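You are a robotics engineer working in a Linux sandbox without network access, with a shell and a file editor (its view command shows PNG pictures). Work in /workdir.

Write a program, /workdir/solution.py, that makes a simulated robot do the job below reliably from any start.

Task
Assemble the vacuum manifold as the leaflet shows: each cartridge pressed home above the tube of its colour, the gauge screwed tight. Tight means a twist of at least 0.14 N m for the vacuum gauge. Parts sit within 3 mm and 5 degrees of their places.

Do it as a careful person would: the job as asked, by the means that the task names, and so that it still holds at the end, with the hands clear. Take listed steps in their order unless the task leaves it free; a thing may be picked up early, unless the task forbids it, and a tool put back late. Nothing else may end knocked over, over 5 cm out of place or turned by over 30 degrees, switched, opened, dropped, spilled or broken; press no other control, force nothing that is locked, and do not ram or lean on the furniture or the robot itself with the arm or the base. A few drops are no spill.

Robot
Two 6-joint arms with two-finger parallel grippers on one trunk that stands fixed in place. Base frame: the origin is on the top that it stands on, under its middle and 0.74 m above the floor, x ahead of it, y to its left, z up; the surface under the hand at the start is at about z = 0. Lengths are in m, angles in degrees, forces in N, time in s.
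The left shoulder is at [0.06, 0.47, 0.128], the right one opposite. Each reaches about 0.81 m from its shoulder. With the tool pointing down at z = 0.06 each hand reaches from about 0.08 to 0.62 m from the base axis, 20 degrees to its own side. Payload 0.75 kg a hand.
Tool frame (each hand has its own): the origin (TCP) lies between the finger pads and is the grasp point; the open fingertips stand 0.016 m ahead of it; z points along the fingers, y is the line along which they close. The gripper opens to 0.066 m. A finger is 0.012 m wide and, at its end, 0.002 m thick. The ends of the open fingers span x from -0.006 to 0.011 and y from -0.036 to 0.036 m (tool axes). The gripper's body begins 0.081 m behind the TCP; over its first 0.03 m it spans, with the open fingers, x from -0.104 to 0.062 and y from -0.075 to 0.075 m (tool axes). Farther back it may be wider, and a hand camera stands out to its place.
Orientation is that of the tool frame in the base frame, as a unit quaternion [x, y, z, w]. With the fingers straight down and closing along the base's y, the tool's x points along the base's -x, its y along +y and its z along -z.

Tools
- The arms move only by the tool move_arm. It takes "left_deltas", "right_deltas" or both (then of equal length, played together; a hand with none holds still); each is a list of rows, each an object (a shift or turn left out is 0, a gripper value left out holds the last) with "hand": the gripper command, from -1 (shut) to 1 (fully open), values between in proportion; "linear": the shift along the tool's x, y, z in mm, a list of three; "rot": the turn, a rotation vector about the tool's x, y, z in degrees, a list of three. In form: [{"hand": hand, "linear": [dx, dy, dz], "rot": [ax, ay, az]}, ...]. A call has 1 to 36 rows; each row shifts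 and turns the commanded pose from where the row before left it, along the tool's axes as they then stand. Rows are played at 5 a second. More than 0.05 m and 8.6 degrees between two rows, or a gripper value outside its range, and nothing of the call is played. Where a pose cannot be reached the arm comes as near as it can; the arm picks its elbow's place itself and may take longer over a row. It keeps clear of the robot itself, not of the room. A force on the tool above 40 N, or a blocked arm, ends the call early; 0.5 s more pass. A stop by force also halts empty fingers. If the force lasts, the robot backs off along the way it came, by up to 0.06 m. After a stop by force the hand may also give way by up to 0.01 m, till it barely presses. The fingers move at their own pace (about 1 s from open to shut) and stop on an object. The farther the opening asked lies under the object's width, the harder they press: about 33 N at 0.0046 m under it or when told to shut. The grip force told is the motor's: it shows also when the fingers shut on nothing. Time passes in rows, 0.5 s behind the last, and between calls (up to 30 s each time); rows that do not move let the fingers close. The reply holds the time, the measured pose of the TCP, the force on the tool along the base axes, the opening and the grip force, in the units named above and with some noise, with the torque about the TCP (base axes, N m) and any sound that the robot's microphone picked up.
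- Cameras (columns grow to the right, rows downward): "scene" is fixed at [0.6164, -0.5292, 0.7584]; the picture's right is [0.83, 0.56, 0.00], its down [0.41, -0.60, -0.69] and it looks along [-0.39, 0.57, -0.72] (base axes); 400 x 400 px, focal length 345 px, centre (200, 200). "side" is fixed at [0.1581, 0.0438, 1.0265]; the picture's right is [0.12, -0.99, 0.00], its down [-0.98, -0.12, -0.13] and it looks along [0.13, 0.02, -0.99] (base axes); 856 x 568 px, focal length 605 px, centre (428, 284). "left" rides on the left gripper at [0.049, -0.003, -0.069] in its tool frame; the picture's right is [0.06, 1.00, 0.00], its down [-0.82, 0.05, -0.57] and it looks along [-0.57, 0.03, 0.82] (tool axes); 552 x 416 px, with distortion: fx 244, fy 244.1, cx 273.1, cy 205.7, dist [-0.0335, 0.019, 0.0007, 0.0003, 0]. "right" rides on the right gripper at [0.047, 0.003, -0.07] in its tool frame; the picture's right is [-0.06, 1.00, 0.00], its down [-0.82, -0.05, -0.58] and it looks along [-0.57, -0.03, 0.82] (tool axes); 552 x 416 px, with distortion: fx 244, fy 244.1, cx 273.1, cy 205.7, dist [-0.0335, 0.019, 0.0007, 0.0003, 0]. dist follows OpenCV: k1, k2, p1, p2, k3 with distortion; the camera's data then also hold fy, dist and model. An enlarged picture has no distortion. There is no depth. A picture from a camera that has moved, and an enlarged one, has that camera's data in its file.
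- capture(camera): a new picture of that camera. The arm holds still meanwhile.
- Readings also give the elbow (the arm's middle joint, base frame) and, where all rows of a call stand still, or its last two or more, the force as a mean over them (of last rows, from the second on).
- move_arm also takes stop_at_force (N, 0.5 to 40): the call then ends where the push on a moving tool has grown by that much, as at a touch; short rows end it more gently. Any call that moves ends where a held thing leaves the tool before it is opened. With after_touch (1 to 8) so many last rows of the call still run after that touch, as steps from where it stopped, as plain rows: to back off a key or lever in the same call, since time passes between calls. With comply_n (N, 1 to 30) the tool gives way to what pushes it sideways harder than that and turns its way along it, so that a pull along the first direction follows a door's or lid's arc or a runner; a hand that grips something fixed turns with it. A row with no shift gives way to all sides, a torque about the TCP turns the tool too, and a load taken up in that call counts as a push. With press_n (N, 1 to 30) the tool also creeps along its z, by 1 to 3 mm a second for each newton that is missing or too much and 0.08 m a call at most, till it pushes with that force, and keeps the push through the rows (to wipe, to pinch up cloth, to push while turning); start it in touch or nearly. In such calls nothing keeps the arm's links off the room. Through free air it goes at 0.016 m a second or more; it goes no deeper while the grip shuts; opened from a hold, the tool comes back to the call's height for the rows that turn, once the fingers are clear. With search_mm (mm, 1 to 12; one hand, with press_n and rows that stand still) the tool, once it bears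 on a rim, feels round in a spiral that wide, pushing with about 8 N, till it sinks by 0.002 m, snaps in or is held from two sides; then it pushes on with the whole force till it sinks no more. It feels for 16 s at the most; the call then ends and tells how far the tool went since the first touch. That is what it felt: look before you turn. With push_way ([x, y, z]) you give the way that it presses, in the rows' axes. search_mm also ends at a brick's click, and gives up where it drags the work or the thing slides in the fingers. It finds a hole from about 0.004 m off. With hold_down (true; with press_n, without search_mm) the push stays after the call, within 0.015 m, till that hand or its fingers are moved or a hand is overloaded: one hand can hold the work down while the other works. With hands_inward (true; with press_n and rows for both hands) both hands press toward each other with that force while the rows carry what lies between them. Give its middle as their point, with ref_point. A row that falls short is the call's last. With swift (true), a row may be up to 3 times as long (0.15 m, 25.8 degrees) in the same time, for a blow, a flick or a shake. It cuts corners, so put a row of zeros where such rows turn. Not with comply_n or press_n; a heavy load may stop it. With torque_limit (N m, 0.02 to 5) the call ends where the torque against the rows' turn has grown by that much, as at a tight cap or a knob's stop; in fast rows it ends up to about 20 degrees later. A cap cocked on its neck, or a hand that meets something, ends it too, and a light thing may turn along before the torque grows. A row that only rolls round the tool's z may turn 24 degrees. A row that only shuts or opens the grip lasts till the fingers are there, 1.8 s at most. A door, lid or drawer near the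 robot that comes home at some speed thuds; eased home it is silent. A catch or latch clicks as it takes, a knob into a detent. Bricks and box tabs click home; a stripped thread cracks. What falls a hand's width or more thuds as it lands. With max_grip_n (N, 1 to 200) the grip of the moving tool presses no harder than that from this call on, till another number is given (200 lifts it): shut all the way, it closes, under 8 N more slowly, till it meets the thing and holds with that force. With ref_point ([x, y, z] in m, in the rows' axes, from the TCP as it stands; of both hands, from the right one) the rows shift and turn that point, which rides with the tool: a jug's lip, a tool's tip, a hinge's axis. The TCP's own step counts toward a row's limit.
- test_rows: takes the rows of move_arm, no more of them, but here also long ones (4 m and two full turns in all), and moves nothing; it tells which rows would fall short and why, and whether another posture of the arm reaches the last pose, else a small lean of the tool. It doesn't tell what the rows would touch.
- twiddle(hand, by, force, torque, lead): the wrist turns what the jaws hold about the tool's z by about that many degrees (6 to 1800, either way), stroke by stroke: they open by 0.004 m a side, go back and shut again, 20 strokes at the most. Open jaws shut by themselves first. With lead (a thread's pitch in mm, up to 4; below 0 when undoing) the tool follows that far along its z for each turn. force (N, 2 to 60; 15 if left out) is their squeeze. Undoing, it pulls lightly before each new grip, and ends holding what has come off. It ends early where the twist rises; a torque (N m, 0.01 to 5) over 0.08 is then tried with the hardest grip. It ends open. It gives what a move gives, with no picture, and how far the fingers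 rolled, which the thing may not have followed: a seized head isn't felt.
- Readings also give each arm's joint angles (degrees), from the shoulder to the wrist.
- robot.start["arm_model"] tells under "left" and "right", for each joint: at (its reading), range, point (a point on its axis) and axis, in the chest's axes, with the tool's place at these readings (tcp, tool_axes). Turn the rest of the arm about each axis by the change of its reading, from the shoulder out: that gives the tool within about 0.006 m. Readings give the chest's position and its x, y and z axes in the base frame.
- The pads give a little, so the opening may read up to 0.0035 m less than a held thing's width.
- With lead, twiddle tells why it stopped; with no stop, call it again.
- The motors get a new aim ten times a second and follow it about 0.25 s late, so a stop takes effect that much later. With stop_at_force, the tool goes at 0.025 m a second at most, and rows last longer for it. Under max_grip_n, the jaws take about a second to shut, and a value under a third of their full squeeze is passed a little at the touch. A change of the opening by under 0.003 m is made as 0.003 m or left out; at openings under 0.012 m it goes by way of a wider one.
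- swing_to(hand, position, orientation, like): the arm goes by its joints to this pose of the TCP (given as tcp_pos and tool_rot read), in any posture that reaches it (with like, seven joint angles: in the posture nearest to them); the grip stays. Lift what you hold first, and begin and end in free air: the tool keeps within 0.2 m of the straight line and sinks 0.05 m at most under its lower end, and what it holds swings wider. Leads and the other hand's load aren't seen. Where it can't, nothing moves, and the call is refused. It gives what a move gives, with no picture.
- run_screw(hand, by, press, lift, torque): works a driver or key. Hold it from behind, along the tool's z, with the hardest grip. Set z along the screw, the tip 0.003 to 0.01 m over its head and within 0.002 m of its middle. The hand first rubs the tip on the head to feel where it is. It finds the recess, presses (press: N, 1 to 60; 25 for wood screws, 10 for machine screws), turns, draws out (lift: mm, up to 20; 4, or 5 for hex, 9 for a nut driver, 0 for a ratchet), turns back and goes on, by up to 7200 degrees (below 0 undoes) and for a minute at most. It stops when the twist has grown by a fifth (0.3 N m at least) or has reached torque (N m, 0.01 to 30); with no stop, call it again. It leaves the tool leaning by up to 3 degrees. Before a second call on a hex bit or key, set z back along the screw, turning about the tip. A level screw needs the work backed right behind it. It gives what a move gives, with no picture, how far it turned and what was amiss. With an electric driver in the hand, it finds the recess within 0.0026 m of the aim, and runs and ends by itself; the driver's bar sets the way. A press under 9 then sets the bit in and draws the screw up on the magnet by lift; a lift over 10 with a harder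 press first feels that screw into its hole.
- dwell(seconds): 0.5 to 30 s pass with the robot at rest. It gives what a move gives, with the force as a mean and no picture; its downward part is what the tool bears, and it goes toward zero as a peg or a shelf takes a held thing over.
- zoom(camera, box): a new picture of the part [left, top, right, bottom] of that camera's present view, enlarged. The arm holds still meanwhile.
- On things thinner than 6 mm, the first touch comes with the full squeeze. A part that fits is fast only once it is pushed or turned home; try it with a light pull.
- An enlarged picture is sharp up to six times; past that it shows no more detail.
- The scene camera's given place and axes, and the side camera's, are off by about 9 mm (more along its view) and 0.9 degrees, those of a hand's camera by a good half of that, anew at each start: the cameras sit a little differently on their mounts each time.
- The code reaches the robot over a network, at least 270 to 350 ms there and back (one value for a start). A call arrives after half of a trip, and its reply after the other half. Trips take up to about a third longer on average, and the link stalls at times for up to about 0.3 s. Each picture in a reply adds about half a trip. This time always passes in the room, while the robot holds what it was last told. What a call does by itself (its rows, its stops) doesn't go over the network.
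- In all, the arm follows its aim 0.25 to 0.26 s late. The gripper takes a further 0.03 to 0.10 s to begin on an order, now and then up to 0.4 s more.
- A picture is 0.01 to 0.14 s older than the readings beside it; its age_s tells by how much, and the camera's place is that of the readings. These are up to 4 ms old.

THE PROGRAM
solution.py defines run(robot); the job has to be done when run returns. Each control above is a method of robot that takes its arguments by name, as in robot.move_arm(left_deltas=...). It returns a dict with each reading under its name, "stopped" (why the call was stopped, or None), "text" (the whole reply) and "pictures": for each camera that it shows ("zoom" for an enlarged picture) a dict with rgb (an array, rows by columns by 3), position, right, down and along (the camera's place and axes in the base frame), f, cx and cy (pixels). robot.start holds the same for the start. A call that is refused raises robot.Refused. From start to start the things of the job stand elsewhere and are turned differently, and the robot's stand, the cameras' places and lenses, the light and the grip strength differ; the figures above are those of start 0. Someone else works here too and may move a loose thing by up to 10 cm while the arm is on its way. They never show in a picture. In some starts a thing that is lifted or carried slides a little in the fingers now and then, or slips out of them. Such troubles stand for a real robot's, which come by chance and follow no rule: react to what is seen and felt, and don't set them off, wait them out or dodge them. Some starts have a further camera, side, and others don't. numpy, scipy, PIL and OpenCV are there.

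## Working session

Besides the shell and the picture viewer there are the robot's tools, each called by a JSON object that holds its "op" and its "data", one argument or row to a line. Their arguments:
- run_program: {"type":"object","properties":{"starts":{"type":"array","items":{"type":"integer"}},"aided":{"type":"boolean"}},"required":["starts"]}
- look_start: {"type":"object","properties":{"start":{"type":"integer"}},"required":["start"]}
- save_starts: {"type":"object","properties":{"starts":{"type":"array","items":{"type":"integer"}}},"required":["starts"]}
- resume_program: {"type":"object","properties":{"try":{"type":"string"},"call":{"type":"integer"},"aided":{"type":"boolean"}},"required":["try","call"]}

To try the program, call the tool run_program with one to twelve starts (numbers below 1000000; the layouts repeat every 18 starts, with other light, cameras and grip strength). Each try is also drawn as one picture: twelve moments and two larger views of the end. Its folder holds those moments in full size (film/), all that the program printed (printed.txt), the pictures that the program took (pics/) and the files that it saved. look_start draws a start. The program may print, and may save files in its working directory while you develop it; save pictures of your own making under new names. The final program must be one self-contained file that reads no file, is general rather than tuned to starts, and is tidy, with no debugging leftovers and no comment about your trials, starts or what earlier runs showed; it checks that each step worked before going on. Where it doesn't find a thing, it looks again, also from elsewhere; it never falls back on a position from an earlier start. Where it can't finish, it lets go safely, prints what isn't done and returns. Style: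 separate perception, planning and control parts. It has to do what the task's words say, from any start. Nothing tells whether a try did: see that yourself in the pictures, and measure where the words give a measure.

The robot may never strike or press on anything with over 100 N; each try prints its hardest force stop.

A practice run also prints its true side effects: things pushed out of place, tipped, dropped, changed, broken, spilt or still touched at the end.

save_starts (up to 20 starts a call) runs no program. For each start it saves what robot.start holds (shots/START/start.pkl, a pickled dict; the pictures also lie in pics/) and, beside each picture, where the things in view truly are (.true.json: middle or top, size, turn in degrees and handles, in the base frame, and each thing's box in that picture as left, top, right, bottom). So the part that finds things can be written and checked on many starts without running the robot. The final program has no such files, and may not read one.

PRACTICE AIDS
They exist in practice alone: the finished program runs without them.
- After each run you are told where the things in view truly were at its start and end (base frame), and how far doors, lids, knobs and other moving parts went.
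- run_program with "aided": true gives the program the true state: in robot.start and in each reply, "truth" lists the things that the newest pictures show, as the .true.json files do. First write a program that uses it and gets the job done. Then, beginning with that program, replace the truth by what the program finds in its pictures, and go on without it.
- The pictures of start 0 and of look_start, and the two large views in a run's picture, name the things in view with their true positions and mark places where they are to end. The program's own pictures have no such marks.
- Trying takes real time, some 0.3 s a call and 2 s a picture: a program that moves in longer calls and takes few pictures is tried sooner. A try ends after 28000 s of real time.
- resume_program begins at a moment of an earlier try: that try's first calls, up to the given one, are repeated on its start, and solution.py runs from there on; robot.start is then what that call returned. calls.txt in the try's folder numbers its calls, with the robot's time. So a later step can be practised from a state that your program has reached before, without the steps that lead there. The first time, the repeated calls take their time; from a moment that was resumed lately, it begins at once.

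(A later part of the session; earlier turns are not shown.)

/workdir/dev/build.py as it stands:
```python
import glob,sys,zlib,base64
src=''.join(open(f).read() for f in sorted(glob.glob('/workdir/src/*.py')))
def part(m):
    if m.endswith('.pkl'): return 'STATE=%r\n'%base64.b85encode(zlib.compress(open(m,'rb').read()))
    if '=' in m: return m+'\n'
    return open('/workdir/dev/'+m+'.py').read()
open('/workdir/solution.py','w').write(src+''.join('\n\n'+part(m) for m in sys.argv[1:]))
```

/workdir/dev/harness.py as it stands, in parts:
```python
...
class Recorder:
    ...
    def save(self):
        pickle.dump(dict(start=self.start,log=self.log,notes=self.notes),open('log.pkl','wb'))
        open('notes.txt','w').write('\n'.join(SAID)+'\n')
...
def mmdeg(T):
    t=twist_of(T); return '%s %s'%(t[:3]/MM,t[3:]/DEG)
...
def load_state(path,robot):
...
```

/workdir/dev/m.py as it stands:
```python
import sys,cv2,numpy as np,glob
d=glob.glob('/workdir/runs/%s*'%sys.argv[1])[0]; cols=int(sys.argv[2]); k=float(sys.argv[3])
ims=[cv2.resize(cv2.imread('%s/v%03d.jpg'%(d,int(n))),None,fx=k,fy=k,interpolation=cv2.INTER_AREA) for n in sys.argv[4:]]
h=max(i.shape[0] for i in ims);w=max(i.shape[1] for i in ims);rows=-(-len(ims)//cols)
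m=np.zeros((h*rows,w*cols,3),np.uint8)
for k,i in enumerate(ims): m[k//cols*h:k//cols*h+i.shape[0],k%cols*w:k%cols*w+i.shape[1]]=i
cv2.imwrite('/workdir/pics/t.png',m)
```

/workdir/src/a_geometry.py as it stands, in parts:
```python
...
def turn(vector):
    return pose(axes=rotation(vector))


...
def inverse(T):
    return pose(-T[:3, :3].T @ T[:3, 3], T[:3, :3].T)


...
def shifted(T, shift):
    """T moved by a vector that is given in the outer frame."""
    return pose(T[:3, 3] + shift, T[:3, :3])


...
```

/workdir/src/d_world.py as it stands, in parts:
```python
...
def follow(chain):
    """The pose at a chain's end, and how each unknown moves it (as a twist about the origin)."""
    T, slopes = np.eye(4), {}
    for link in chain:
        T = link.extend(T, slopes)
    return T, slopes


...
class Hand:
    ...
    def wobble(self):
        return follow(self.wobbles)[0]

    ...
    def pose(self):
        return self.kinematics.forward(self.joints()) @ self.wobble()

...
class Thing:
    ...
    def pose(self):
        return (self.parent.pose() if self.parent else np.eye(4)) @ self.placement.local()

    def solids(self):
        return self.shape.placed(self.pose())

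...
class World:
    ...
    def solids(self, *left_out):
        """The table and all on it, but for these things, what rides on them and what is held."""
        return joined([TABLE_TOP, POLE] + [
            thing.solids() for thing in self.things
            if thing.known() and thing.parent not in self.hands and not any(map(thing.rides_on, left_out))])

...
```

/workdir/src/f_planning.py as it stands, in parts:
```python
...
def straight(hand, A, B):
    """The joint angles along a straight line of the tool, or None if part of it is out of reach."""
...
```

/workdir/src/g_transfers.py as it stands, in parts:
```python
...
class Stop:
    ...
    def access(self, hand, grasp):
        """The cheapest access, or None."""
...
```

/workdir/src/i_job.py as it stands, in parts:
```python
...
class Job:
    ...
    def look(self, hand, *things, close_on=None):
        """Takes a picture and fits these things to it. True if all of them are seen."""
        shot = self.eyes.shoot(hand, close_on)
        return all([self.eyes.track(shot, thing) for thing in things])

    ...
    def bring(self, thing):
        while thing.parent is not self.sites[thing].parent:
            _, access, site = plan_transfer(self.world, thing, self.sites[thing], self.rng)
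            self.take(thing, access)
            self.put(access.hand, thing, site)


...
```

View /workdir/start0/pics/000_scene.png

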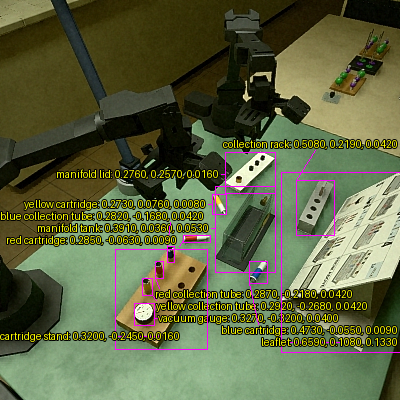

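```bash
cd /workdir && cat runs/015_start4/notes.txt | cut -c1-220 | head -130; cat dev/common.py dev/replay.py dev/faces.py
```

```text
 23 STATE survey
 23 take rack  t=61
 27   see rack q0.71 n254 moved [-0.6 -0.5 -2.3] [ 0.1 -0.  -0.2]
 28   slide 43: off [-0.7  0.7 -0.4] 0.3° F [ 0.4 -0.3  4.3]
 29   see rack q0.58 n219 moved [-0.1  0.  -0.6] [-0.   0.2 -0.1]
 30   slide 4: off [-0.1  0.4 -0. ] 0.1° F [1.2 0.7 2.9]
 31   slide 18: off [-0.7  0.5  1.6] 0.6° F [0.7 0.4 4.6]
 32   slide 2: off [ 0.1 -0.7 -1.2] 0.3° F [-1.9  0.7  3.9]
 33   grip 0 -> 29.3 33.6
 34   slide 32: off [ 0.4  0.9 -2.2] 0.5° F [ 1.1 -0.6 -7.6]
 35   see rack q0.59 n142 moved [ 0.3 -0.3 -0.3] [0.5 0.5 0.4]
 35 put left rack  t=98
 37   see tank q0.66 n51 moved [-0.8 -1.4  1.7] [-0.4  0.  -0.2]
 37   see rack q0.67 n144 moved [ 0.1  0.1 -0. ] [ 0.5 -0.1 -0. ]
 38   slide 3: off [ 1.7 -1.1 -3.3] 0.4° F [  7.2 -19.9   5. ]
 39   slide 4: off [ 0.  -0.4 -0.2] 0.5° F [  7.7 -18.2   4.2]
 40   slide 2: off [-0.3  0.   0.6] 0.2° F [  8.6 -19.    4. ]
 41   see tank q0.62 n119 moved [ 0.  -0.4  0.2] [-0.1 -0.  -0.1]
 41   see rack q0.61 n141 moved [-0.  0. -0.] [0. 0. 0.]
 42   slide 3: off [ 0.6  0.3 -0.3] 0.3° F [  7.2 -18.1   3.6]
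 43   slide 1: off [-0.3  0.3  0.2] 0.2° F [ 1.4 -3.9  1. ]
 44   slide 98: off [ 0.9 -0.4  3.4] 0.4° F [ 1.2 -1.1  2.4]
 44   seat off [ 1.4 -0.3  0.2] [-0.2 -0.3 -0.3] h 0.0
 45   grip 44 -> 44.1 0.1
 46   slide 60: off [ 0.4  0.7 -0.9] 0.6° F [ 1.2 -3.1 -4.1]
 47   see tank q0.60 n152 moved [-0.3 -0.3  0.1] [0. 0. 0.]
 47   see rack q0.70 n246 moved [ 1.7 -0.6 -3.8] [ 1.9  0.5 -0.2]
 47 STATE rack
 47 take red tube  t=123
 50   see stand q0.65 n159 moved [ 0.2 -0.6 -0.6] [-0.  -0.1  0. ]
 50   see red tube q0.54 n90 moved [ 0.4 -0.   1.2] [ 0.6 -0.7 -0. ]
 51   slide 36: off [-0.5  0.9 -0.1] 0.4° F [0.5 0.4 4.2]
 52   see stand q0.91 n82 moved [ 0.2 -0.  -0.1] [-0.1  0.1 -0. ]
 52   see red tube q0.73 n179 moved [-0.   0.2  0.6] [ 0.6 -0.3  0. ]
 53   slide 4: off [ 0.3 -0.1 -0.1] 0.2° F [2.2 3.8 2.7]
 54   slide 18: off [-0.3 -0.1  0.3] 0.6° F [0.7 0.5 5. ]
 55   grip 0 -> 14.8 33.8
 56   slide 39: off [ 0.2 -1.1 -1.8] 0.6° F [ 0.9  2.  -6.8]
 57   MISS red tube q0.30 n124 moved [0. 0. 0.] [0. 0. 0.]
 57 put right red tube  t=146
 59   see tank q0.62 n146 moved [-1.3  0.3  0.2] [ 0.   0.1 -0. ]
 59   see rack q0.75 n227 moved [-0.6 -0.3  0.4] [ 0.5 -0.3 -0. ]
 59   MISS red tube q0.31 n93 moved [0. 0. 0.] [0. 0. 0.]
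 60   slide 7: off [-0.   0.2  1.4] 0.2° F [0.1 7.  4.6]
 61   slide 51: off [ 0.3  0.2 -1.6] 0.3° F [-0.1  0.9  4.4]
 62   see tank q0.51 n22 moved [-0.1  0.  -0. ] [-0.  0. -0.]
 62   see rack q0.66 n116 moved [-0.3 -0.4  0. ] [-0.3 -0.  -0. ]
 62   MISS red tube q0.42 n155 moved [0. 0. 0.] [0. 0. 0.]
 63   slide 2: off [ 1.3 -0.7 -0.2] 0.2° F [ -1.2 -12.3  -3.1]
 64   slide 1: off [ 0.1  1.1 -0.5] 0.2° F [-0.5 -6.1 -1.4]
 65   slide 1: off [-0.2  0.1 -2.4] 0.4° F [ 2.7 16.1  1.2]
 66   slide 46: off [-0.2  2.2 12.3] 1.2° F [-0.1  3.  18.2]
 66   seat off [-3.3  2.4  9.1] [ 0.9  0.9 -0.3] h 0.0
 67   grip 20 -> 19.8 0.0
 68   slide 60: off [-0.4 -1.5 -4. ] 0.6° F [ 0.   2.5 -5.2]
 69   see tank q0.67 n97 moved [ 0.1  0.3 -0.2] [ 0.  -0.1  0. ]
 69   see rack q0.62 n121 moved [-0.1  0.  -0. ] [-0.3  0.  -0.1]
 69   see red tube q0.55 n173 moved [-0.5  0.6  4.9] [-0.1 -0.4  0. ]
 69 STATE red_tube
 69 take yellow tube  t=169
 71   see stand q0.58 n156 moved [ 0.9 -0.5 -0.2] [-0.1 -0.1  0. ]
 71   see yellow tube q0.61 n90 moved [ 0.3 -0.   1.3] [ 0.9 -0.7 -0. ]
 72   slide 38: off [ 0.2  0.5 -0. ] 0.4° F [1.5 1.6 3.9]
 73   see stand q0.93 n57 moved [-0.  -0.3 -0.3] [ 0.1  0.  -0. ]
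 73   see yellow tube q0.69 n181 moved [-0.   0.2  0.5] [ 0.5 -0.1  0. ]
 74   slide 4: off [-0.5  0.9 -0.6] 0.3° F [3.1 3.3 2.3]
 75   slide 1: off [-0.  -1.1 -0.7] 0.3° F [-3.7 -3.  -2.6]
 76   slide 1: off [ 0.8 -0.3  0.3] 0.4° F [ 3.5  2.9 -2.6]
 77   slide 18: off [0.6 0.7 0.4] 0.6° F [ 0.7 -0.4  4.7]
 78   grip 0 -> 14.8 33.0
 79   slide 39: off [ 0.2 -0.8 -0.5] 0.6° F [ 1.5  0.9 -5.7]
 80   MISS yellow tube q0.26 n127 moved [0. 0. 0.] [0. 0. 0.]
 80 put right yellow tube  t=189
 82   see tank q0.69 n150 moved [-0.7  0.2  0.1] [-0.   0.1 -0. ]
 82   see rack q0.69 n233 moved [-0.1  0.1  0.5] [ 0.  -0.1 -0. ]
 82   MISS yellow tube q0.33 n92 moved [0. 0. 0.] [0. 0. 0.]
 83   slide 6: off [-0.2  0.6  0.5] 0.1° F [0.8 5.7 3.8]
 84   slide 50: off [ 1.2  0.2 -0.3] 0.5° F [1.  1.8 4.4]
 85   see tank q0.88 n35 moved [-0.1 -0.   0. ] [-0.  0. -0.]
 85   see rack q0.56 n169 moved [-0.1  0.  -0.3] [-0. -0.  0.]
 85   see yellow tube q0.56 n149 moved [ 0.1 -0.3 -0.3] [-0.5  0.   0. ]
 86   slide 3: off [-0.4  0.3 -1.9] 0.2° F [ 2.1 10.3  1.6]
 87   slide 2: off [-0.1 -1.5  0.7] 0.3° F [ 2.5 10.  -0.7]
 88   slide 2: off [0.4 0.7 1.5] 0.4° F [-1.2 -2.2  0.5]
 89   slide 50: off [0.5 1.9 7.7] 0.7° F [ 0.7  3.2 15.9]
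 89   seat off [-2.3  1.8  4.6] [0.4 0.5 0.2] h 0.0
 90   grip 24 -> 24.7 0.1
 91   slide 60: off [ 0.8 -1.4 -1.6] 0.4° F [-0.4  1.8 -4.9]
 92   see tank q0.60 n77 moved [ 0.2 -0.4 -0. ] [-0. -0.  0.]
 92   MISS rack q0.43 n148 moved [0. 0. 0.] [0. 0. 0.]
 92   MISS yellow tube q0.49 n175 moved [0. 0. 0.] [0. 0. 0.]
 92 STATE yellow_tube
 92 take blue tube  t=212
 94   see stand q0.74 n128 moved [-0.1 -0.3  0. ] [-0. -0.  0.]
 94   see blue tube q0.51 n90 moved [0.  0.1 1. ] [ 0.7  0.  -0. ]
 95   slide 36: off [1.5 0.4 1.5] 0.4° F [-0.7  1.   3.8]
 96   see stand q0.84 n62 moved [-0.1 -0.1 -0.2] [ 0.  -0.  -0.1]
 96   see blue tube q0.53 n183 moved [0.1 0.  0.5] [ 0.4 -0.4 -0. ]
 97   slide 5: off [ 0.5 -0.7 -2. ] 0.2° F [5.7 9.3 0.1]
 98   slide 2: off [-0.5 -0.1  0.7] 0.2° F [ 0.9  2.5 -5.1]
 99   slide 1: off [ 0.2  0.3 -0.2] 0.3° F [4.7 7.6 0.4]
100   slide 18: off [-0.3  0.8  1.7] 0.3° F [0.3 1.8 3.8]
101   slide 2: off [ 1.4 -1.4 -0. ] 0.5° F [-0.4  0.4  4.3]
102   grip 0 -> 14.8 32.7
103   slide 39: off [-0.2 -0.1 -2.8] 0.5° F [-0.2  0.9 -5. ]
104   MISS blue tube q0.28 n124 moved [0. 0. 0.] [0. 0. 0.]
104 put right blue tube  t=237
106   see tank q0.68 n147 moved [-0.2  0.2  0.3] [ 0.   0.1 -0. ]
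106   see rack q0.65 n202 moved [-0.1  0.2  0.7] [-0.1 -0.   0.1]
106   MISS blue tube q0.32 n91 moved [0. 0. 0.] [0. 0. 0.]
107   slide 8: off [ 0.7  1.2 -0.1] 0.3° F [0.7 1.9 4.1]
108   slide 50: off [-0.4  0.1 -0.6] 0.1° F [0.8 0.9 4.2]
109   MISS tank nofit moved [0. 0. 0.] [0. 0. 0.]
109   see rack q0.52 n164 moved [ 0.   0.5 -0.5] [-0.2  0.2 -0.2]
109   MISS blue tube q0.45 n146 moved [0. 0. 0.] [0. 0. 0.]
110   slide 3: off [-0.4 -0.7 -0.7] 0.3° F [-1.5 -7.5  0.3]
111   slide 1: off [0.4 0.6 0.6] 0.1° F [-2.  -8.2 -2.5]
112   slide 1: off [-0.3  0.3 -2.3] 0.2° F [ 3.8 13.7  0.7]
113   slide 46: off [0.7 0.7 7.2] 0.7° F [ 1.1  4.2 12.1]
113   seat off [-0.9  1.8  4.1] [ 0.6  0.4 -0. ] h 0.0
114   grip 20 -> 19.8 0.1
115   slide 60: off [ 0.1  0.  -2.2] 0.3° F [ 0.2  1.  -6.2]
116   see tank q0.94 n82 moved [-0.  -0.5  0.1] [-0.1 -0.   0. ]
116   see rack q0.52 n171 moved [ 0.6  0.1 -0.2] [-0.2  0.  -0. ]
116   see blue tube q0.51 n175 moved [0.  0.3 5. ] [ 0.3 -0.5 -0. ]
116 STATE blue_tube
116 take lid  t=259
119   see lid q0.72 n188 moved [-1.2 -3.3  0.4] [-0.3  0.  -0. ]
120   slide 38: off [-3.  -0.3 -2.4] 0.6° F [ 0.5 -0.9  4.7]
121   see lid q0.72 n181 moved [ 0.  -0.3 -0.5] [-0.1  0.1 -0. ]
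import sys, pickle, json, glob, time, os
for _f in sorted(glob.glob('/workdir/src/*.py')): exec(compile(open(_f).read(),_f,'exec'))
np.set_printoptions(precision=2,suppress=True,linewidth=190)
def load_start(s): return pickle.load(open(f'/workdir/shots/{s}/start.pkl','rb'))
def truth(s):
    d={}
    for f in glob.glob(f'/workdir/shots/{s}/pics/*.true.json'):
        for t in json.load(open(f))['things']: d[t['name']]=t
    return d
def montage(ims,cols,path='/workdir/pics/t.png'):
    h=max(i.shape[0] for i in ims);w=max(i.shape[1] for i in ims);rows=-(-len(ims)//cols)
    m=np.zeros((h*rows,w*cols,3),np.uint8)
    for k,i in enumerate(ims): m[k//cols*h:k//cols*h+i.shape[0],k%cols*w:k%cols*w+i.shape[1]]=i
    cv2.imwrite(path,m[:,:,::-1])
def cam_pose(p):
    u,_,vt=np.linalg.svd(np.column_stack([p['right'],p['down'],p['along']])); return pose(p['position'],u@vt)
def dots(im,px,col,k=1,r=0.8):
    for p in px:
        if np.abs(p).max()<5000: cv2.circle(im,tuple((((p+.5)*k-.5)*16).astype(int).tolist()),int(16*r),col,-1,cv2.LINE_AA,4)
exec(open('/workdir/dev/common.py').read())
def load_log(path):
    d=pickle.load(open(path+'/log.pkl','rb'))
    for name,kw,r in d['log']:
        for p in r['pictures'].values():
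            if p['rgb'].ndim<3: p['rgb']=cv2.imdecode(p['rgb'],cv2.IMREAD_UNCHANGED)
    return d
def pics_of(d):
    return [(i,name,kw,r,list(r['pictures'].values())[0]) for i,(name,kw,r) in enumerate(d['log']) if r['pictures']]
class Fake:
    def __init__(self,d): self.start=d['start']; self.next=None
    def capture(self,**k): return self.next
    zoom=capture
def true_poses(tr):
    """model poses from a truth list"""
    out={}
    for t in tr:
        n,c,y=t['name'],np.array(t['centre']),t['yaw']*DEG
        if n=='manifold tank': out['tank']=flat_pose(*c[:2],y)@pose((-11*MM,0,0))
        elif n=='collection rack': out['rack']=flat_pose(*c[:2],y,t['foot_top_z'][0])
        elif n=='manifold lid': out['lid']=flat_pose(*c[:2],y,t['foot_top_z'][0])
        elif n=='cartridge stand': out['stand']=flat_pose(*c[:2],y)
        elif n=='leaflet': out['leaflet']=flat_pose(*c[:2],y)
        elif n=='vacuum gauge': out['gauge']=flat_pose(*c[:2],y,t['foot_top_z'][0])
        elif 'collection tube' in n: out[n.replace('collection ','')]=flat_pose(*c[:2],y,t['foot_top_z'][0])
        elif n.endswith('cartridge'): out[n]=pose(c)
    return out
def all_truth(d):
    tr={}
    for r in [d['start']]+[r for _,_,r in d['log']]:
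        for t in r.get('truth') or []: tr.setdefault(t['name'],t)
    return list(tr.values())
def draw(job,shot,k=2,things=None):
    im=cv2.resize(shot.view.rgb,None,fx=k,fy=k,interpolation=cv2.INTER_CUBIC)
    for th in things or job.world.things:
        if th.known():
            T,_=job.world.expect(shot.camera,th.chain())
            o=job.eyes.outliner(shot.view,th,th.pose())(T)
            if len(o):
                P=apply(T,o.points); px=shot.view.project(P)[P[:,2]>0]
                dots(im,px[shot.view.shows(px)],(0,255,255) if th in shot.seen else (255,0,255),k)
    return im
def report(job,tp,shots=()):
    for th in job.world.things:
        if th.name in tp:
            if not th.known(): print('  ',th.name,'UNKNOWN'); continue
            T=th.pose(); G=tp[th.name]
            if 'cartridge' in th.name: print('  %-17s'%th.name,(apply(T,(0,0,.0355))-G[:3,3])/MM,end='')
            else: print('  %-17s'%th.name,(T[:3,3]-G[:3,3])/MM,'%.1f'%(wrap(yaw_of(T)-yaw_of(G))/DEG),end='')
            print(' n=%d'%sum(th in s.seen for s in shots))
def face_fit(shape,obs,fixed=(),prior=1.0,verbose=True):
    """obs: list of (view, outline_from, T, pose covariance).  Prints the shift of each face in mm."""
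    keys={};rows=[]
    for n,(v,of,T,cov) in enumerate(obs):
        o=of(T); o=o[v.shows(v.project(apply(T,o.points)))]
        if len(o)<10: continue
        px,ac,mv=in_picture(v,o,T); z=apply(T,o.points)[:,2]; grain=max(1,0.3*MM*v.focal/np.median(z))
        off,sure=find_edges(v,o,px,ac,2.5*grain+ 0.5*MM*v.focal/np.median(z))
        L=shape.local(o.points)
        for j in range(len(o)):
            ent={}
            for i in range(len(shape)):
                if shape.colours[i]==GLASS and not shape.rounds[i]: continue
                l=L[i,j];h=shape.halves[i];R=shape.frames[i,:3,:3];e=3e-5
                if shape.rounds[i]:
                    r=np.hypot(*l[:2])
                    if abs(r-h[0])<e and abs(l[2])<h[2]+e:
                        ent[i,'r']=R@np.r_[l[:2]/r,0]
                        if abs(abs(l[2])-h[2])<e: ent['z',round((shape.frames[i,:3,3]@R[:,2]+l[2])/MM,1),round(R[2,2])]=R[:,2]
                elif (np.abs(l)<h+e).all() and (np.abs(np.abs(l)-h)<e).sum()>=2:
                    for k in range(3):
                        if abs(abs(l[k])-h[k])<e: ent['xyz'[k],round((shape.frames[i,:3,3]@R[:,k]+l[k])/MM,1),1]=R[:,k]
            rows.append((n,mv[j],{keys.setdefault(k,len(keys)):mv[j,:3]@d for k,d in ent.items()},off[j],sure[j],grain,min(1,60/len(o))))
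    N=6*len(obs);A=np.zeros((len(rows),N+len(keys)))
    for r,(n,m,ent,*_) in enumerate(rows):
        A[r,6*n:6*n+6]=m
        for k,x in ent.items(): A[r,N+k]=x
    b,s,g,w0=np.array([r[3:] for r in rows]).T
    P=np.zeros((A.shape[1],)*2)
    for n,ob in enumerate(obs): P[6*n:6*n+6,6*n:6*n+6]=np.linalg.inv(ob[3])
    for k,i in keys.items(): P[N+i,N+i]=1/((0.03 if k[:2] in fixed else prior)*MM)**2
    x=np.zeros(A.shape[1])
    for it in range(8):
        w=w0*s/(1+((b-A@x)/g/(1.5 if it<4 else 0.7))**2)/(0.5*g)**2
        H=(A.T*w)@A+P; x=np.linalg.solve(H,(A.T*w)@b)
    sd=np.sqrt(np.diag(np.linalg.inv(H)))
    for k,i in sorted(keys.items(),key=lambda t:str(t[0])):
        used=np.abs(A[:,N+i])>1e-6
        name=('solid %d r=%.2f'%(k[0],shape.halves[k[0],0]/MM)) if k[1]=='r' else '%s=%.1f%s'%(k[0],k[1],'' if k[2] else '(lying)')
        print('  %-22s %+.2f +-%.2f  n=%d sure=%.2f'%(name,x[N+i]/MM,sd[N+i]/MM,used.sum(),s[used].mean()))
    print('  rms px',np.sqrt(np.average(((b-A@x)/g)**2,weights=w)))
```

```bash
cd /workdir && sed -n 130,200p runs/015_start4/notes.txt | cut -c1-200; cat > dev/exp_c.py <<'EOF'
def tr(rec,*names):
    for _,_,r in rec.log[::-1]:
        if r.get('truth'): return [(t['name'],t['centre'],t['foot_top_z'],t['tilt']) for t in r['truth'] if any(n in t['name'] for n in names)]
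def probe(self,hand,thing,site,access):
    arm=self.arms[hand]; rec=REC[0]
    def rep(): say('  seat off',mmdeg(inverse(site.pose()@turn(EZ*access.spin))@thing.pose()),'F',arm.reply[hand.name+'_contact_force'])
    rep(); self.look(hand,self.lid,thing,close_on=thing.solids()); say(tr(rec,thing.name,'lid'))
    if thing.name.endswith('cartridge') and site.parent:
        for k in range(PUSHES):
            ok=arm.follow(straight(hand,hand.pose()@inverse(hand.wobble()),shifted(hand.pose()@inverse(hand.wobble()),-EZ*(4+3*k)*MM)),0.2); rep()
            say(arm.reply['text'][-300:].replace('\n',' | '))
            self.look(hand,self.lid,thing,close_on=thing.solids()); say(tr(rec,thing.name,'lid'))
            if not ok: break
Job.probe=probe
def run(robot):
    rec=Recorder(robot); REC.append(rec)
    try:
        job=load_state(STATE,rec)
        for c in list(job.cartridges.values())[:N]:
            job.bring(c); say(tr(rec,'cartridge','lid'))
    except Exception: say(traceback.format_exc())
    rec.save()
EOF
python3 dev/build.py harness runs/015_start4/state_gauge.pkl exp_c N=1 PUSHES=5
```

```text
121   see lid q0.72 n181 moved [ 0.  -0.3 -0.5] [-0.1  0.1 -0. ]
122   slide 4: off [ 1.  -0.6 -0.2] 0.2° F [-0.3 -0.1  5.5]
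123   slide 1: off [ 0.2  1.2 -0.6] 0.1° F [ 1.2 -6.9 -2.9]
124   slide 1: off [0.2 0.5 0.4] 0.2° F [-0.5  3.6 -3.1]
125   slide 18: off [-0.4 -1.2  0.7] 0.4° F [ 0.2 -0.9  5.8]
126   slide 1: off [-0.6  1.  -1. ] 0.5° F [-0.4  0.2  2.5]
127   grip 0 -> 57.4 32.7
128   slide 32: off [ 0.5  0.3 -1.5] 0.6° F [ 1.3 -2.7 -8.9]
129   see lid q0.66 n168 moved [ 0.1 -0.7 -0.2] [-0.7  0.3  0.4]
129 put left lid  t=286
131   MISS tank nofit moved [0. 0. 0.] [0. 0. 0.]
131   see lid q0.57 n169 moved [ 0.  -0.1  0.1] [0.2 0.1 0.1]
132   slide 6: off [ 0.3 -0.6 -0.1] 0.2° F [  3.8 -11.8  -0.6]
133   slide 2: off [ 0.3 -0.2 -2.6] 0.2° F [  4.7 -15.9  -1. ]
134   MISS tank nofit moved [0. 0. 0.] [0. 0. 0.]
134   see lid q0.57 n168 moved [-0. -0. -0.] [-0. -0.  0.]
135   slide 14: off [-0.6 -0.1  5.1] 0.5° F [-0.6  2.4  2.2]
135   seat off [-0.6 -0.4  2.1] [-0.5 -0.  -0.1] h 0.0
136   grip 66 -> 66.1 0.2
137   slide 60: off [-0.3  0.3 -2.3] 0.2° F [ 1.4 -1.5 -2. ]
138   MISS tank nofit moved [0. 0. 0.] [0. 0. 0.]
138   see lid q0.66 n186 moved [-0.2  0.1  0.5] [-0.2  0.7 -0.1]
138 STATE lid
138 take gauge  t=302
141   see stand q0.82 n111 moved [ 0.1 -0.4  0.1] [ 0.1 -0.   0. ]
141   see gauge q0.53 n86 moved [ 0.5  0.3 -0.8] [ 0.9 -1.1  0. ]
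142   slide 39: off [-0.7 -0.1 -0.2] 0.2° F [0.4 1.  5. ]
143   see stand q0.86 n65 moved [ 0.4 -0.1 -0.5] [ 0.1 -0.  -0.1]
143   see gauge q0.57 n195 moved [ 0.  -0.1 -0.1] [-0.6  0.8  0. ]
144   slide 5: off [-1.2 -0.   0.6] 0.3° F [-5.  -3.2  1.2]
145   slide 1: off [-0.3 -0.1 -1.2] 0.6° F [-5.2 -2.6 -0.7]
146   slide 1: off [ 1.  -0.2  0.1] 0.4° F [ 4.7  3.2 -1.8]
147   slide 18: off [-0.5  2.1  1.1] 0.2° F [0.  0.3 4.2]
148   slide 2: off [ 0.7 -1.7 -0.4] 0.2° F [1.3 1.2 3.6]
149   grip 0 -> 40.3 33.4
150   slide 24: off [-1.1 -1.4 -2. ] 0.5° F [ 0.1  0.8 -6.5]
151   see gauge q0.54 n131 moved [ 0.5  0.2 -0.7] [0.1 0.5 0. ]
151 put right gauge  t=330
153   see tank q0.68 n31 moved [0.2 0.3 0.3] [ 0.1  0.  -0.1]
153   see lid q0.60 n147 moved [ 0.3 -0.8  1.1] [ 0.1 -0.2  0.1]
153   see gauge q0.74 n106 moved [ 0.  -0.1 -7.2] [ 0.9 -0.5 -0. ]
154   slide 4: off [1.3 0.8 0.4] 0.2° F [ -5.9 -14.9  -6.4]
155   slide 3: off [-0.8  0.9 -2.8] 0.4° F [ 6.3 14.9  2.2]
156   see tank q0.65 n26 moved [-0.3  0.3  0.3] [ 0.1  0.1 -0.1]
156   see lid q0.58 n64 moved [ 0.2 -0.3  0.4] [-0.  0. -0.]
156   see gauge q0.66 n147 moved [-0.1 -0.1  0.2] [-0.4  0.1  0. ]
157   slide 2: off [ 1.1  0.  -0.4] 0.2° F [ 8.2 18.9  4.3]
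158   slide 1: off [ 0.1 -2.5  0.2] 0.6° F [ 3.9  9.2 -0.6]
159   slide 2: off [-0.1  2.1  0.4] 1.0° F [-0.9 -0.6  0.4]
160   slide 13: off [-0.1  0.1  3.2] 0.2° F [ 0.  -0.1  4.3]
160   seat off [-0.   0.1  0.2] [ 0.2 -0.1 -0.1] h 0.0
161   grip 56 -> 55.9 0.1
162   slide 60: off [ 0.6 -1.  -0.5] 0.3° F [ -7.8 -15.4  -8.8]
163   see tank q0.57 n30 moved [-0.  -0.4  0.2] [-0.1  0.  -0. ]
163   see lid q0.57 n63 moved [ 0.1 -0.4  0.1] [ 0.1 -0.  -0. ]
163   see gauge q0.82 n196 moved [-0.   0.5 -0.6] [ 0.1 -0.6  0. ]
163 STATE gauge
```

{"op": "resume_program", "data": {
  "try": "015_start4",
  "call": 163,
  "aided": true
}}

```text
start 4: the program ran to its end; ended at 406 s after 32 calls; force stops 1, the hardest at 40 N; side effects: none; picture: runs/019_start4/film.png
truly, at the start (base frame, m): manifold tank middle [0.22, -0.005, 0.053], turned -5.0 degrees; collection rack middle [0.268, 0.396, 0.042], turned 36.0 degrees; manifold lid middle [0.112, 0.268, 0.016], turned 93.0 degrees; red collection tube middle [0.265, -0.225, 0.042], turned -90.0 degrees; yellow collection tube middle [0.265, -0.275, 0.042], turned -90.0 degrees; blue collection tube middle [0.265, -0.175, 0.042], turned -90.0 degrees; vacuum gauge middle [0.295, -0.33, 0.04], turned -90.0 degrees; red cartridge middle [0.102, -0.263, 0.009], turned 122.0 degrees; yellow cartridge middle [0.36, 0.116, 0.009], turned -30.0 degrees; blue cartridge middle [0.442, -0.121, 0.009], turned -65.0 degrees; cartridge stand middle [0.295, -0.255, 0.016], turned -90.0 degrees; leaflet middle [0.615, -0.055, 0.133], turned -85.0 degrees
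truly, at the end (base frame, m): manifold tank middle [0.22, -0.005, 0.053], turned -5.0 degrees; collection rack middle [0.21, -0.004, 0.056], turned -5.0 degrees; manifold lid middle [0.209, -0.004, 0.116], turned -5.0 degrees; red collection tube middle [0.142, 0.003, 0.057], turned -51.0 degrees; yellow collection tube middle [0.176, -0.001, 0.057], turned -64.0 degrees; vacuum gauge middle [0.279, -0.01, 0.145], turned -52.0 degrees; red cartridge middle [0.141, 0.002, 0.157], turned -68.0 degrees; yellow cartridge middle [0.36, 0.116, 0.009], turned -30.0 degrees; blue cartridge middle [0.442, -0.121, 0.009], turned -65.0 degrees; cartridge stand middle [0.295, -0.256, 0.016], turned -90.0 degrees; top plate middle [0.275, 0.865, 0.014], turned -84.0 degrees; leaflet middle [0.615, -0.055, 0.133], turned -85.0 degrees
```

```bash
cd /workdir && cat runs/019_start4/notes.txt | cut -c1-330; ls runs/019_start4
```

```text
  0 take red cartridge  t=351
  2   see red cartridge q0.52 n80 moved [ 0.3  0.  -1.1] [-0.1 -0.1 -0.3]
  3   slide 38: off [ 1.5 -0.2  0.7] 0.5° F [0.3 0.3 5.3]
  4   see red cartridge q0.54 n151 moved [-0.1  0.9 -1. ] [-0.2 -0.1  0. ]
  5   slide 6: off [-0.1  0.1 -0. ] 0.2° F [1.5 0.  5.3]
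  6   slide 18: off [ 0.2 -0.1  0.6] 0.5° F [1.3 0.1 4.9]
  7   grip 0 -> 14.1 33.2
  8   slide 32: off [-0.8 -1.6 -1.9] 0.5° F [-0.6  0.6 -7.4]
  9   MISS red cartridge q0.44 n93 moved [0. 0. 0.] [0. 0. 0.]
  9 put right red cartridge  t=367
 11   see tank q0.88 n30 moved [-0.2 -0.1 -0. ] [-0.   0.   0.1]
 11   see lid q0.62 n38 moved [ 0.4 -1.1  0.7] [0.3 0.2 0.1]
 11   MISS red cartridge q0.39 n67 moved [0. 0. 0.] [0. 0. 0.]
 12   slide 6: off [ 1.   1.6 -0.3] 0.4° F [-0.5  0.5  3.5]
 13   slide 3: off [-0.2 -0.8  0.2] 0.5° F [2.  2.7 2.7]
 14   MISS tank nofit moved [0. 0. 0.] [0. 0. 0.]
 14   MISS lid q0.48 n25 moved [0. 0. 0.] [0. 0. 0.]
 14   MISS red cartridge q0.37 n111 moved [0. 0. 0.] [0. 0. 0.]
 15   slide 3: off [ 1.  -0.1 -1.6] 0.4° F [-1.1 -1.6  2.5]
 16   slide 2: off [-0.2 -0.2 -1.3] 0.3° F [-2.8 -2.2 -3.2]
 17   slide 1: off [-0.4  0.9  1.6] 0.3° F [-0.5  1.2 -5.1]
 18   slide 15: off [1.3 2.5 9.6] 1.6° F [-0.9 -1.7 11.2]
 18   seat off [ 2.6 -2.9  7. ] [-0.4 -1.4 -0.6] F [-0.9, -1.7, 11.2]
 19   see lid q0.60 n22 moved [-0.8  1.4  0.6] [-0.  -0.  -0.1]
 19   MISS red cartridge q0.41 n103 moved [0. 0. 0.] [0. 0. 0.]
 19 [('manifold lid', [0.21, -0.005, 0.116], [0.1, 0.132], 0), ('red cartridge', [0.146, 0.0, 0.166], [0.13, 0.201], 2)]
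 20   seat off [ 0.9 -2.8  6.4] [-0.9 -1.7 -0.5] F [-1.5, -0.4, 12.1]
 20 .0141 | right_grip_force: 33.3 | right_joint angles: [58.3, 12.6, 0.0, 115.4, 91.4, 61.6, 52.8] | right_elbow: [0.1251, -0.3651, 0.4082] | right joints allow a turn about the tool's z of: [120.0, -220.0] | chest position: [0.0, 0.0, 0.128] | chest axes: [[1.0, 0.0, 0.0001], [0.0, 1.0, 0.0], [-0.0001, 0.0, 1.0]]
 21   see lid q0.65 n19 moved [-0.2  0.2 -0. ] [-0.  -0.1 -0. ]
 21   MISS red cartridge q0.33 n103 moved [0. 0. 0.] [0. 0. 0.]
 21 [('manifold lid', [0.21, -0.005, 0.116], [0.1, 0.132], 0), ('red cartridge', [0.145, 0.0, 0.166], [0.13, 0.201], 2)]
 22   seat off [ 1.4 -3.2  6.5] [-0.9 -2.5 -0.6] F [0.3, 0.0, 17.5]
 22 0.0141 | right_grip_force: 33.7 | right_joint angles: [58.2, 12.9, 0.0, 115.7, 92.3, 62.0, 52.0] | right_elbow: [0.126, -0.3642, 0.4071] | right joints allow a turn about the tool's z of: [120.0, -220.0] | chest position: [0.0, 0.0, 0.128] | chest axes: [[1.0, 0.0, 0.0001], [0.0, 1.0, 0.0], [-0.0001, 0.0, 1.0]]
 23   see lid q0.66 n18 moved [-0.1  0.2  0. ] [ 0. -0. -0.]
 23   MISS red cartridge q0.41 n107 moved [0. 0. 0.] [0. 0. 0.]
 23 [('manifold lid', [0.21, -0.005, 0.116], [0.1, 0.132], 0), ('red cartridge', [0.146, 0.0, 0.166], [0.13, 0.201], 2)]
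 24   seat off [ 4.1 -3.3  6.3] [-1.6 -3.4 -0.4] F [-2.3, -3.0, 23.4]
 24 0.0141 | right_grip_force: 33.1 | right_joint angles: [58.5, 13.4, 0.0, 115.9, 93.7, 62.5, 50.0] | right_elbow: [0.127, -0.3609, 0.4059] | right joints allow a turn about the tool's z of: [120.0, -220.0] | chest position: [0.0, 0.0, 0.128] | chest axes: [[1.0, 0.0, 0.0001], [0.0, 1.0, 0.0], [-0.0001, 0.0, 1.0]]
 25   see lid q0.72 n20 moved [-0.   0.1 -0.2] [-0.  -0.1 -0. ]
 25   MISS red cartridge q0.32 n116 moved [0. 0. 0.] [0. 0. 0.]
 25 [('manifold lid', [0.21, -0.005, 0.116], [0.1, 0.132], 0), ('red cartridge', [0.144, 0.001, 0.165], [0.13, 0.201], 1)]
 26   seat off [ 8.8 -3.2  4.3] [-2.9 -4.7 -0. ] F [-3.1, -0.8, 31.2]
 26 .0141 | right_grip_force: 32.4 | right_joint angles: [59.0, 14.3, 0.0, 116.1, 95.5, 63.1, 47.0] | right_elbow: [0.1281, -0.3572, 0.4039] | right joints allow a turn about the tool's z of: [120.0, -220.0] | chest position: [0.0, 0.0, 0.128] | chest axes: [[1.0, 0.0, 0.0001], [0.0, 1.0, 0.0], [-0.0001, 0.0, 1.0]]
 27   see lid q0.68 n22 moved [-0.2  0.2 -0.1] [-0.  -0.1 -0. ]
 27   MISS red cartridge q0.29 n133 moved [0. 0. 0.] [0. 0. 0.]
 27 [('manifold lid', [0.21, -0.005, 0.116], [0.1, 0.132], 0), ('red cartridge', [0.142, 0.003, 0.165], [0.129, 0.202], 6)]
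 28     ['heard: snap']
 28   seat off [  7.8  -1.  -16.1] [-2.  -4.3  0.5] F [-3.2, 0.2, 26.5]
 28 _grip_force: 33.0 | right_joint angles: [58.9, 16.7, 0.0, 117.0, 96.1, 63.7, 44.4] | right_elbow: [0.1339, -0.3469, 0.398] | right joints allow a turn about the tool's z of: [130.0, -210.0] | chest position: [0.0, 0.0, 0.128] | chest axes: [[1.0, 0.0, 0.0001], [0.0, 1.0, 0.0], [-0.0001, 0.0, 1.0]] | heard: snap
 29   see lid q0.68 n21 moved [0.2 0.  0. ] [ 0.   0.1 -0.1]
 29   MISS red cartridge q0.05 n91 moved [0. 0. 0.] [0. 0. 0.]
 29 [('manifold lid', [0.21, -0.005, 0.116], [0.1, 0.132], 0), ('red cartridge', [0.14, 0.002, 0.156], [0.12, 0.193], 4)]
 30    stopped: stopped in row 1 (right hand): the force on the tool passed its limit at 40 N (the readings are from after the stop); the commanded pose is now the me
 30   grip 29 -> 26.2 0.0
 31   slide 60: off [-0.1  0.3  1.7] 0.1° F [ 4.6  7.9 -5.3]
 32   MISS tank nofit moved [0. 0. 0.] [0. 0. 0.]
 32   see lid q0.70 n33 moved [-0.1  0.1 -0.2] [-0.3 -0.5 -0.1]
 32   MISS red cartridge q0.47 n186 moved [0. 0. 0.] [0. 0. 0.]
 32 [('manifold lid', [0.209, -0.004, 0.116], [0.1, 0.132], 0), ('red cartridge', [0.141, 0.002, 0.157], [0.121, 0.193], 2), ('yellow cartridge', [0.36, 0.116, 0.009], [-0.006, 0.024], 88), ('blue cartridge', [0.442, -0.121, 0.009], [-0.003, 0.021], 87), ('cartridge stand', [0.295, -0.256, 0.016], [0.0, 0.032], 0)]
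calls.txt
film
film.png
log.pkl
notes.txt
pics
printed.txt
solution.py
v002.jpg
v004.jpg
v009.jpg
v011.jpg
v014.jpg
v019.jpg
v021.jpg
v023.jpg
v025.jpg
v027.jpg
v029.jpg
v032.jpg
```

```bash
cd /workdir && python3 dev/m.py 019 3 0.55 2 4 9 11 14 19 27 29 32
```

```text
(no output)
```

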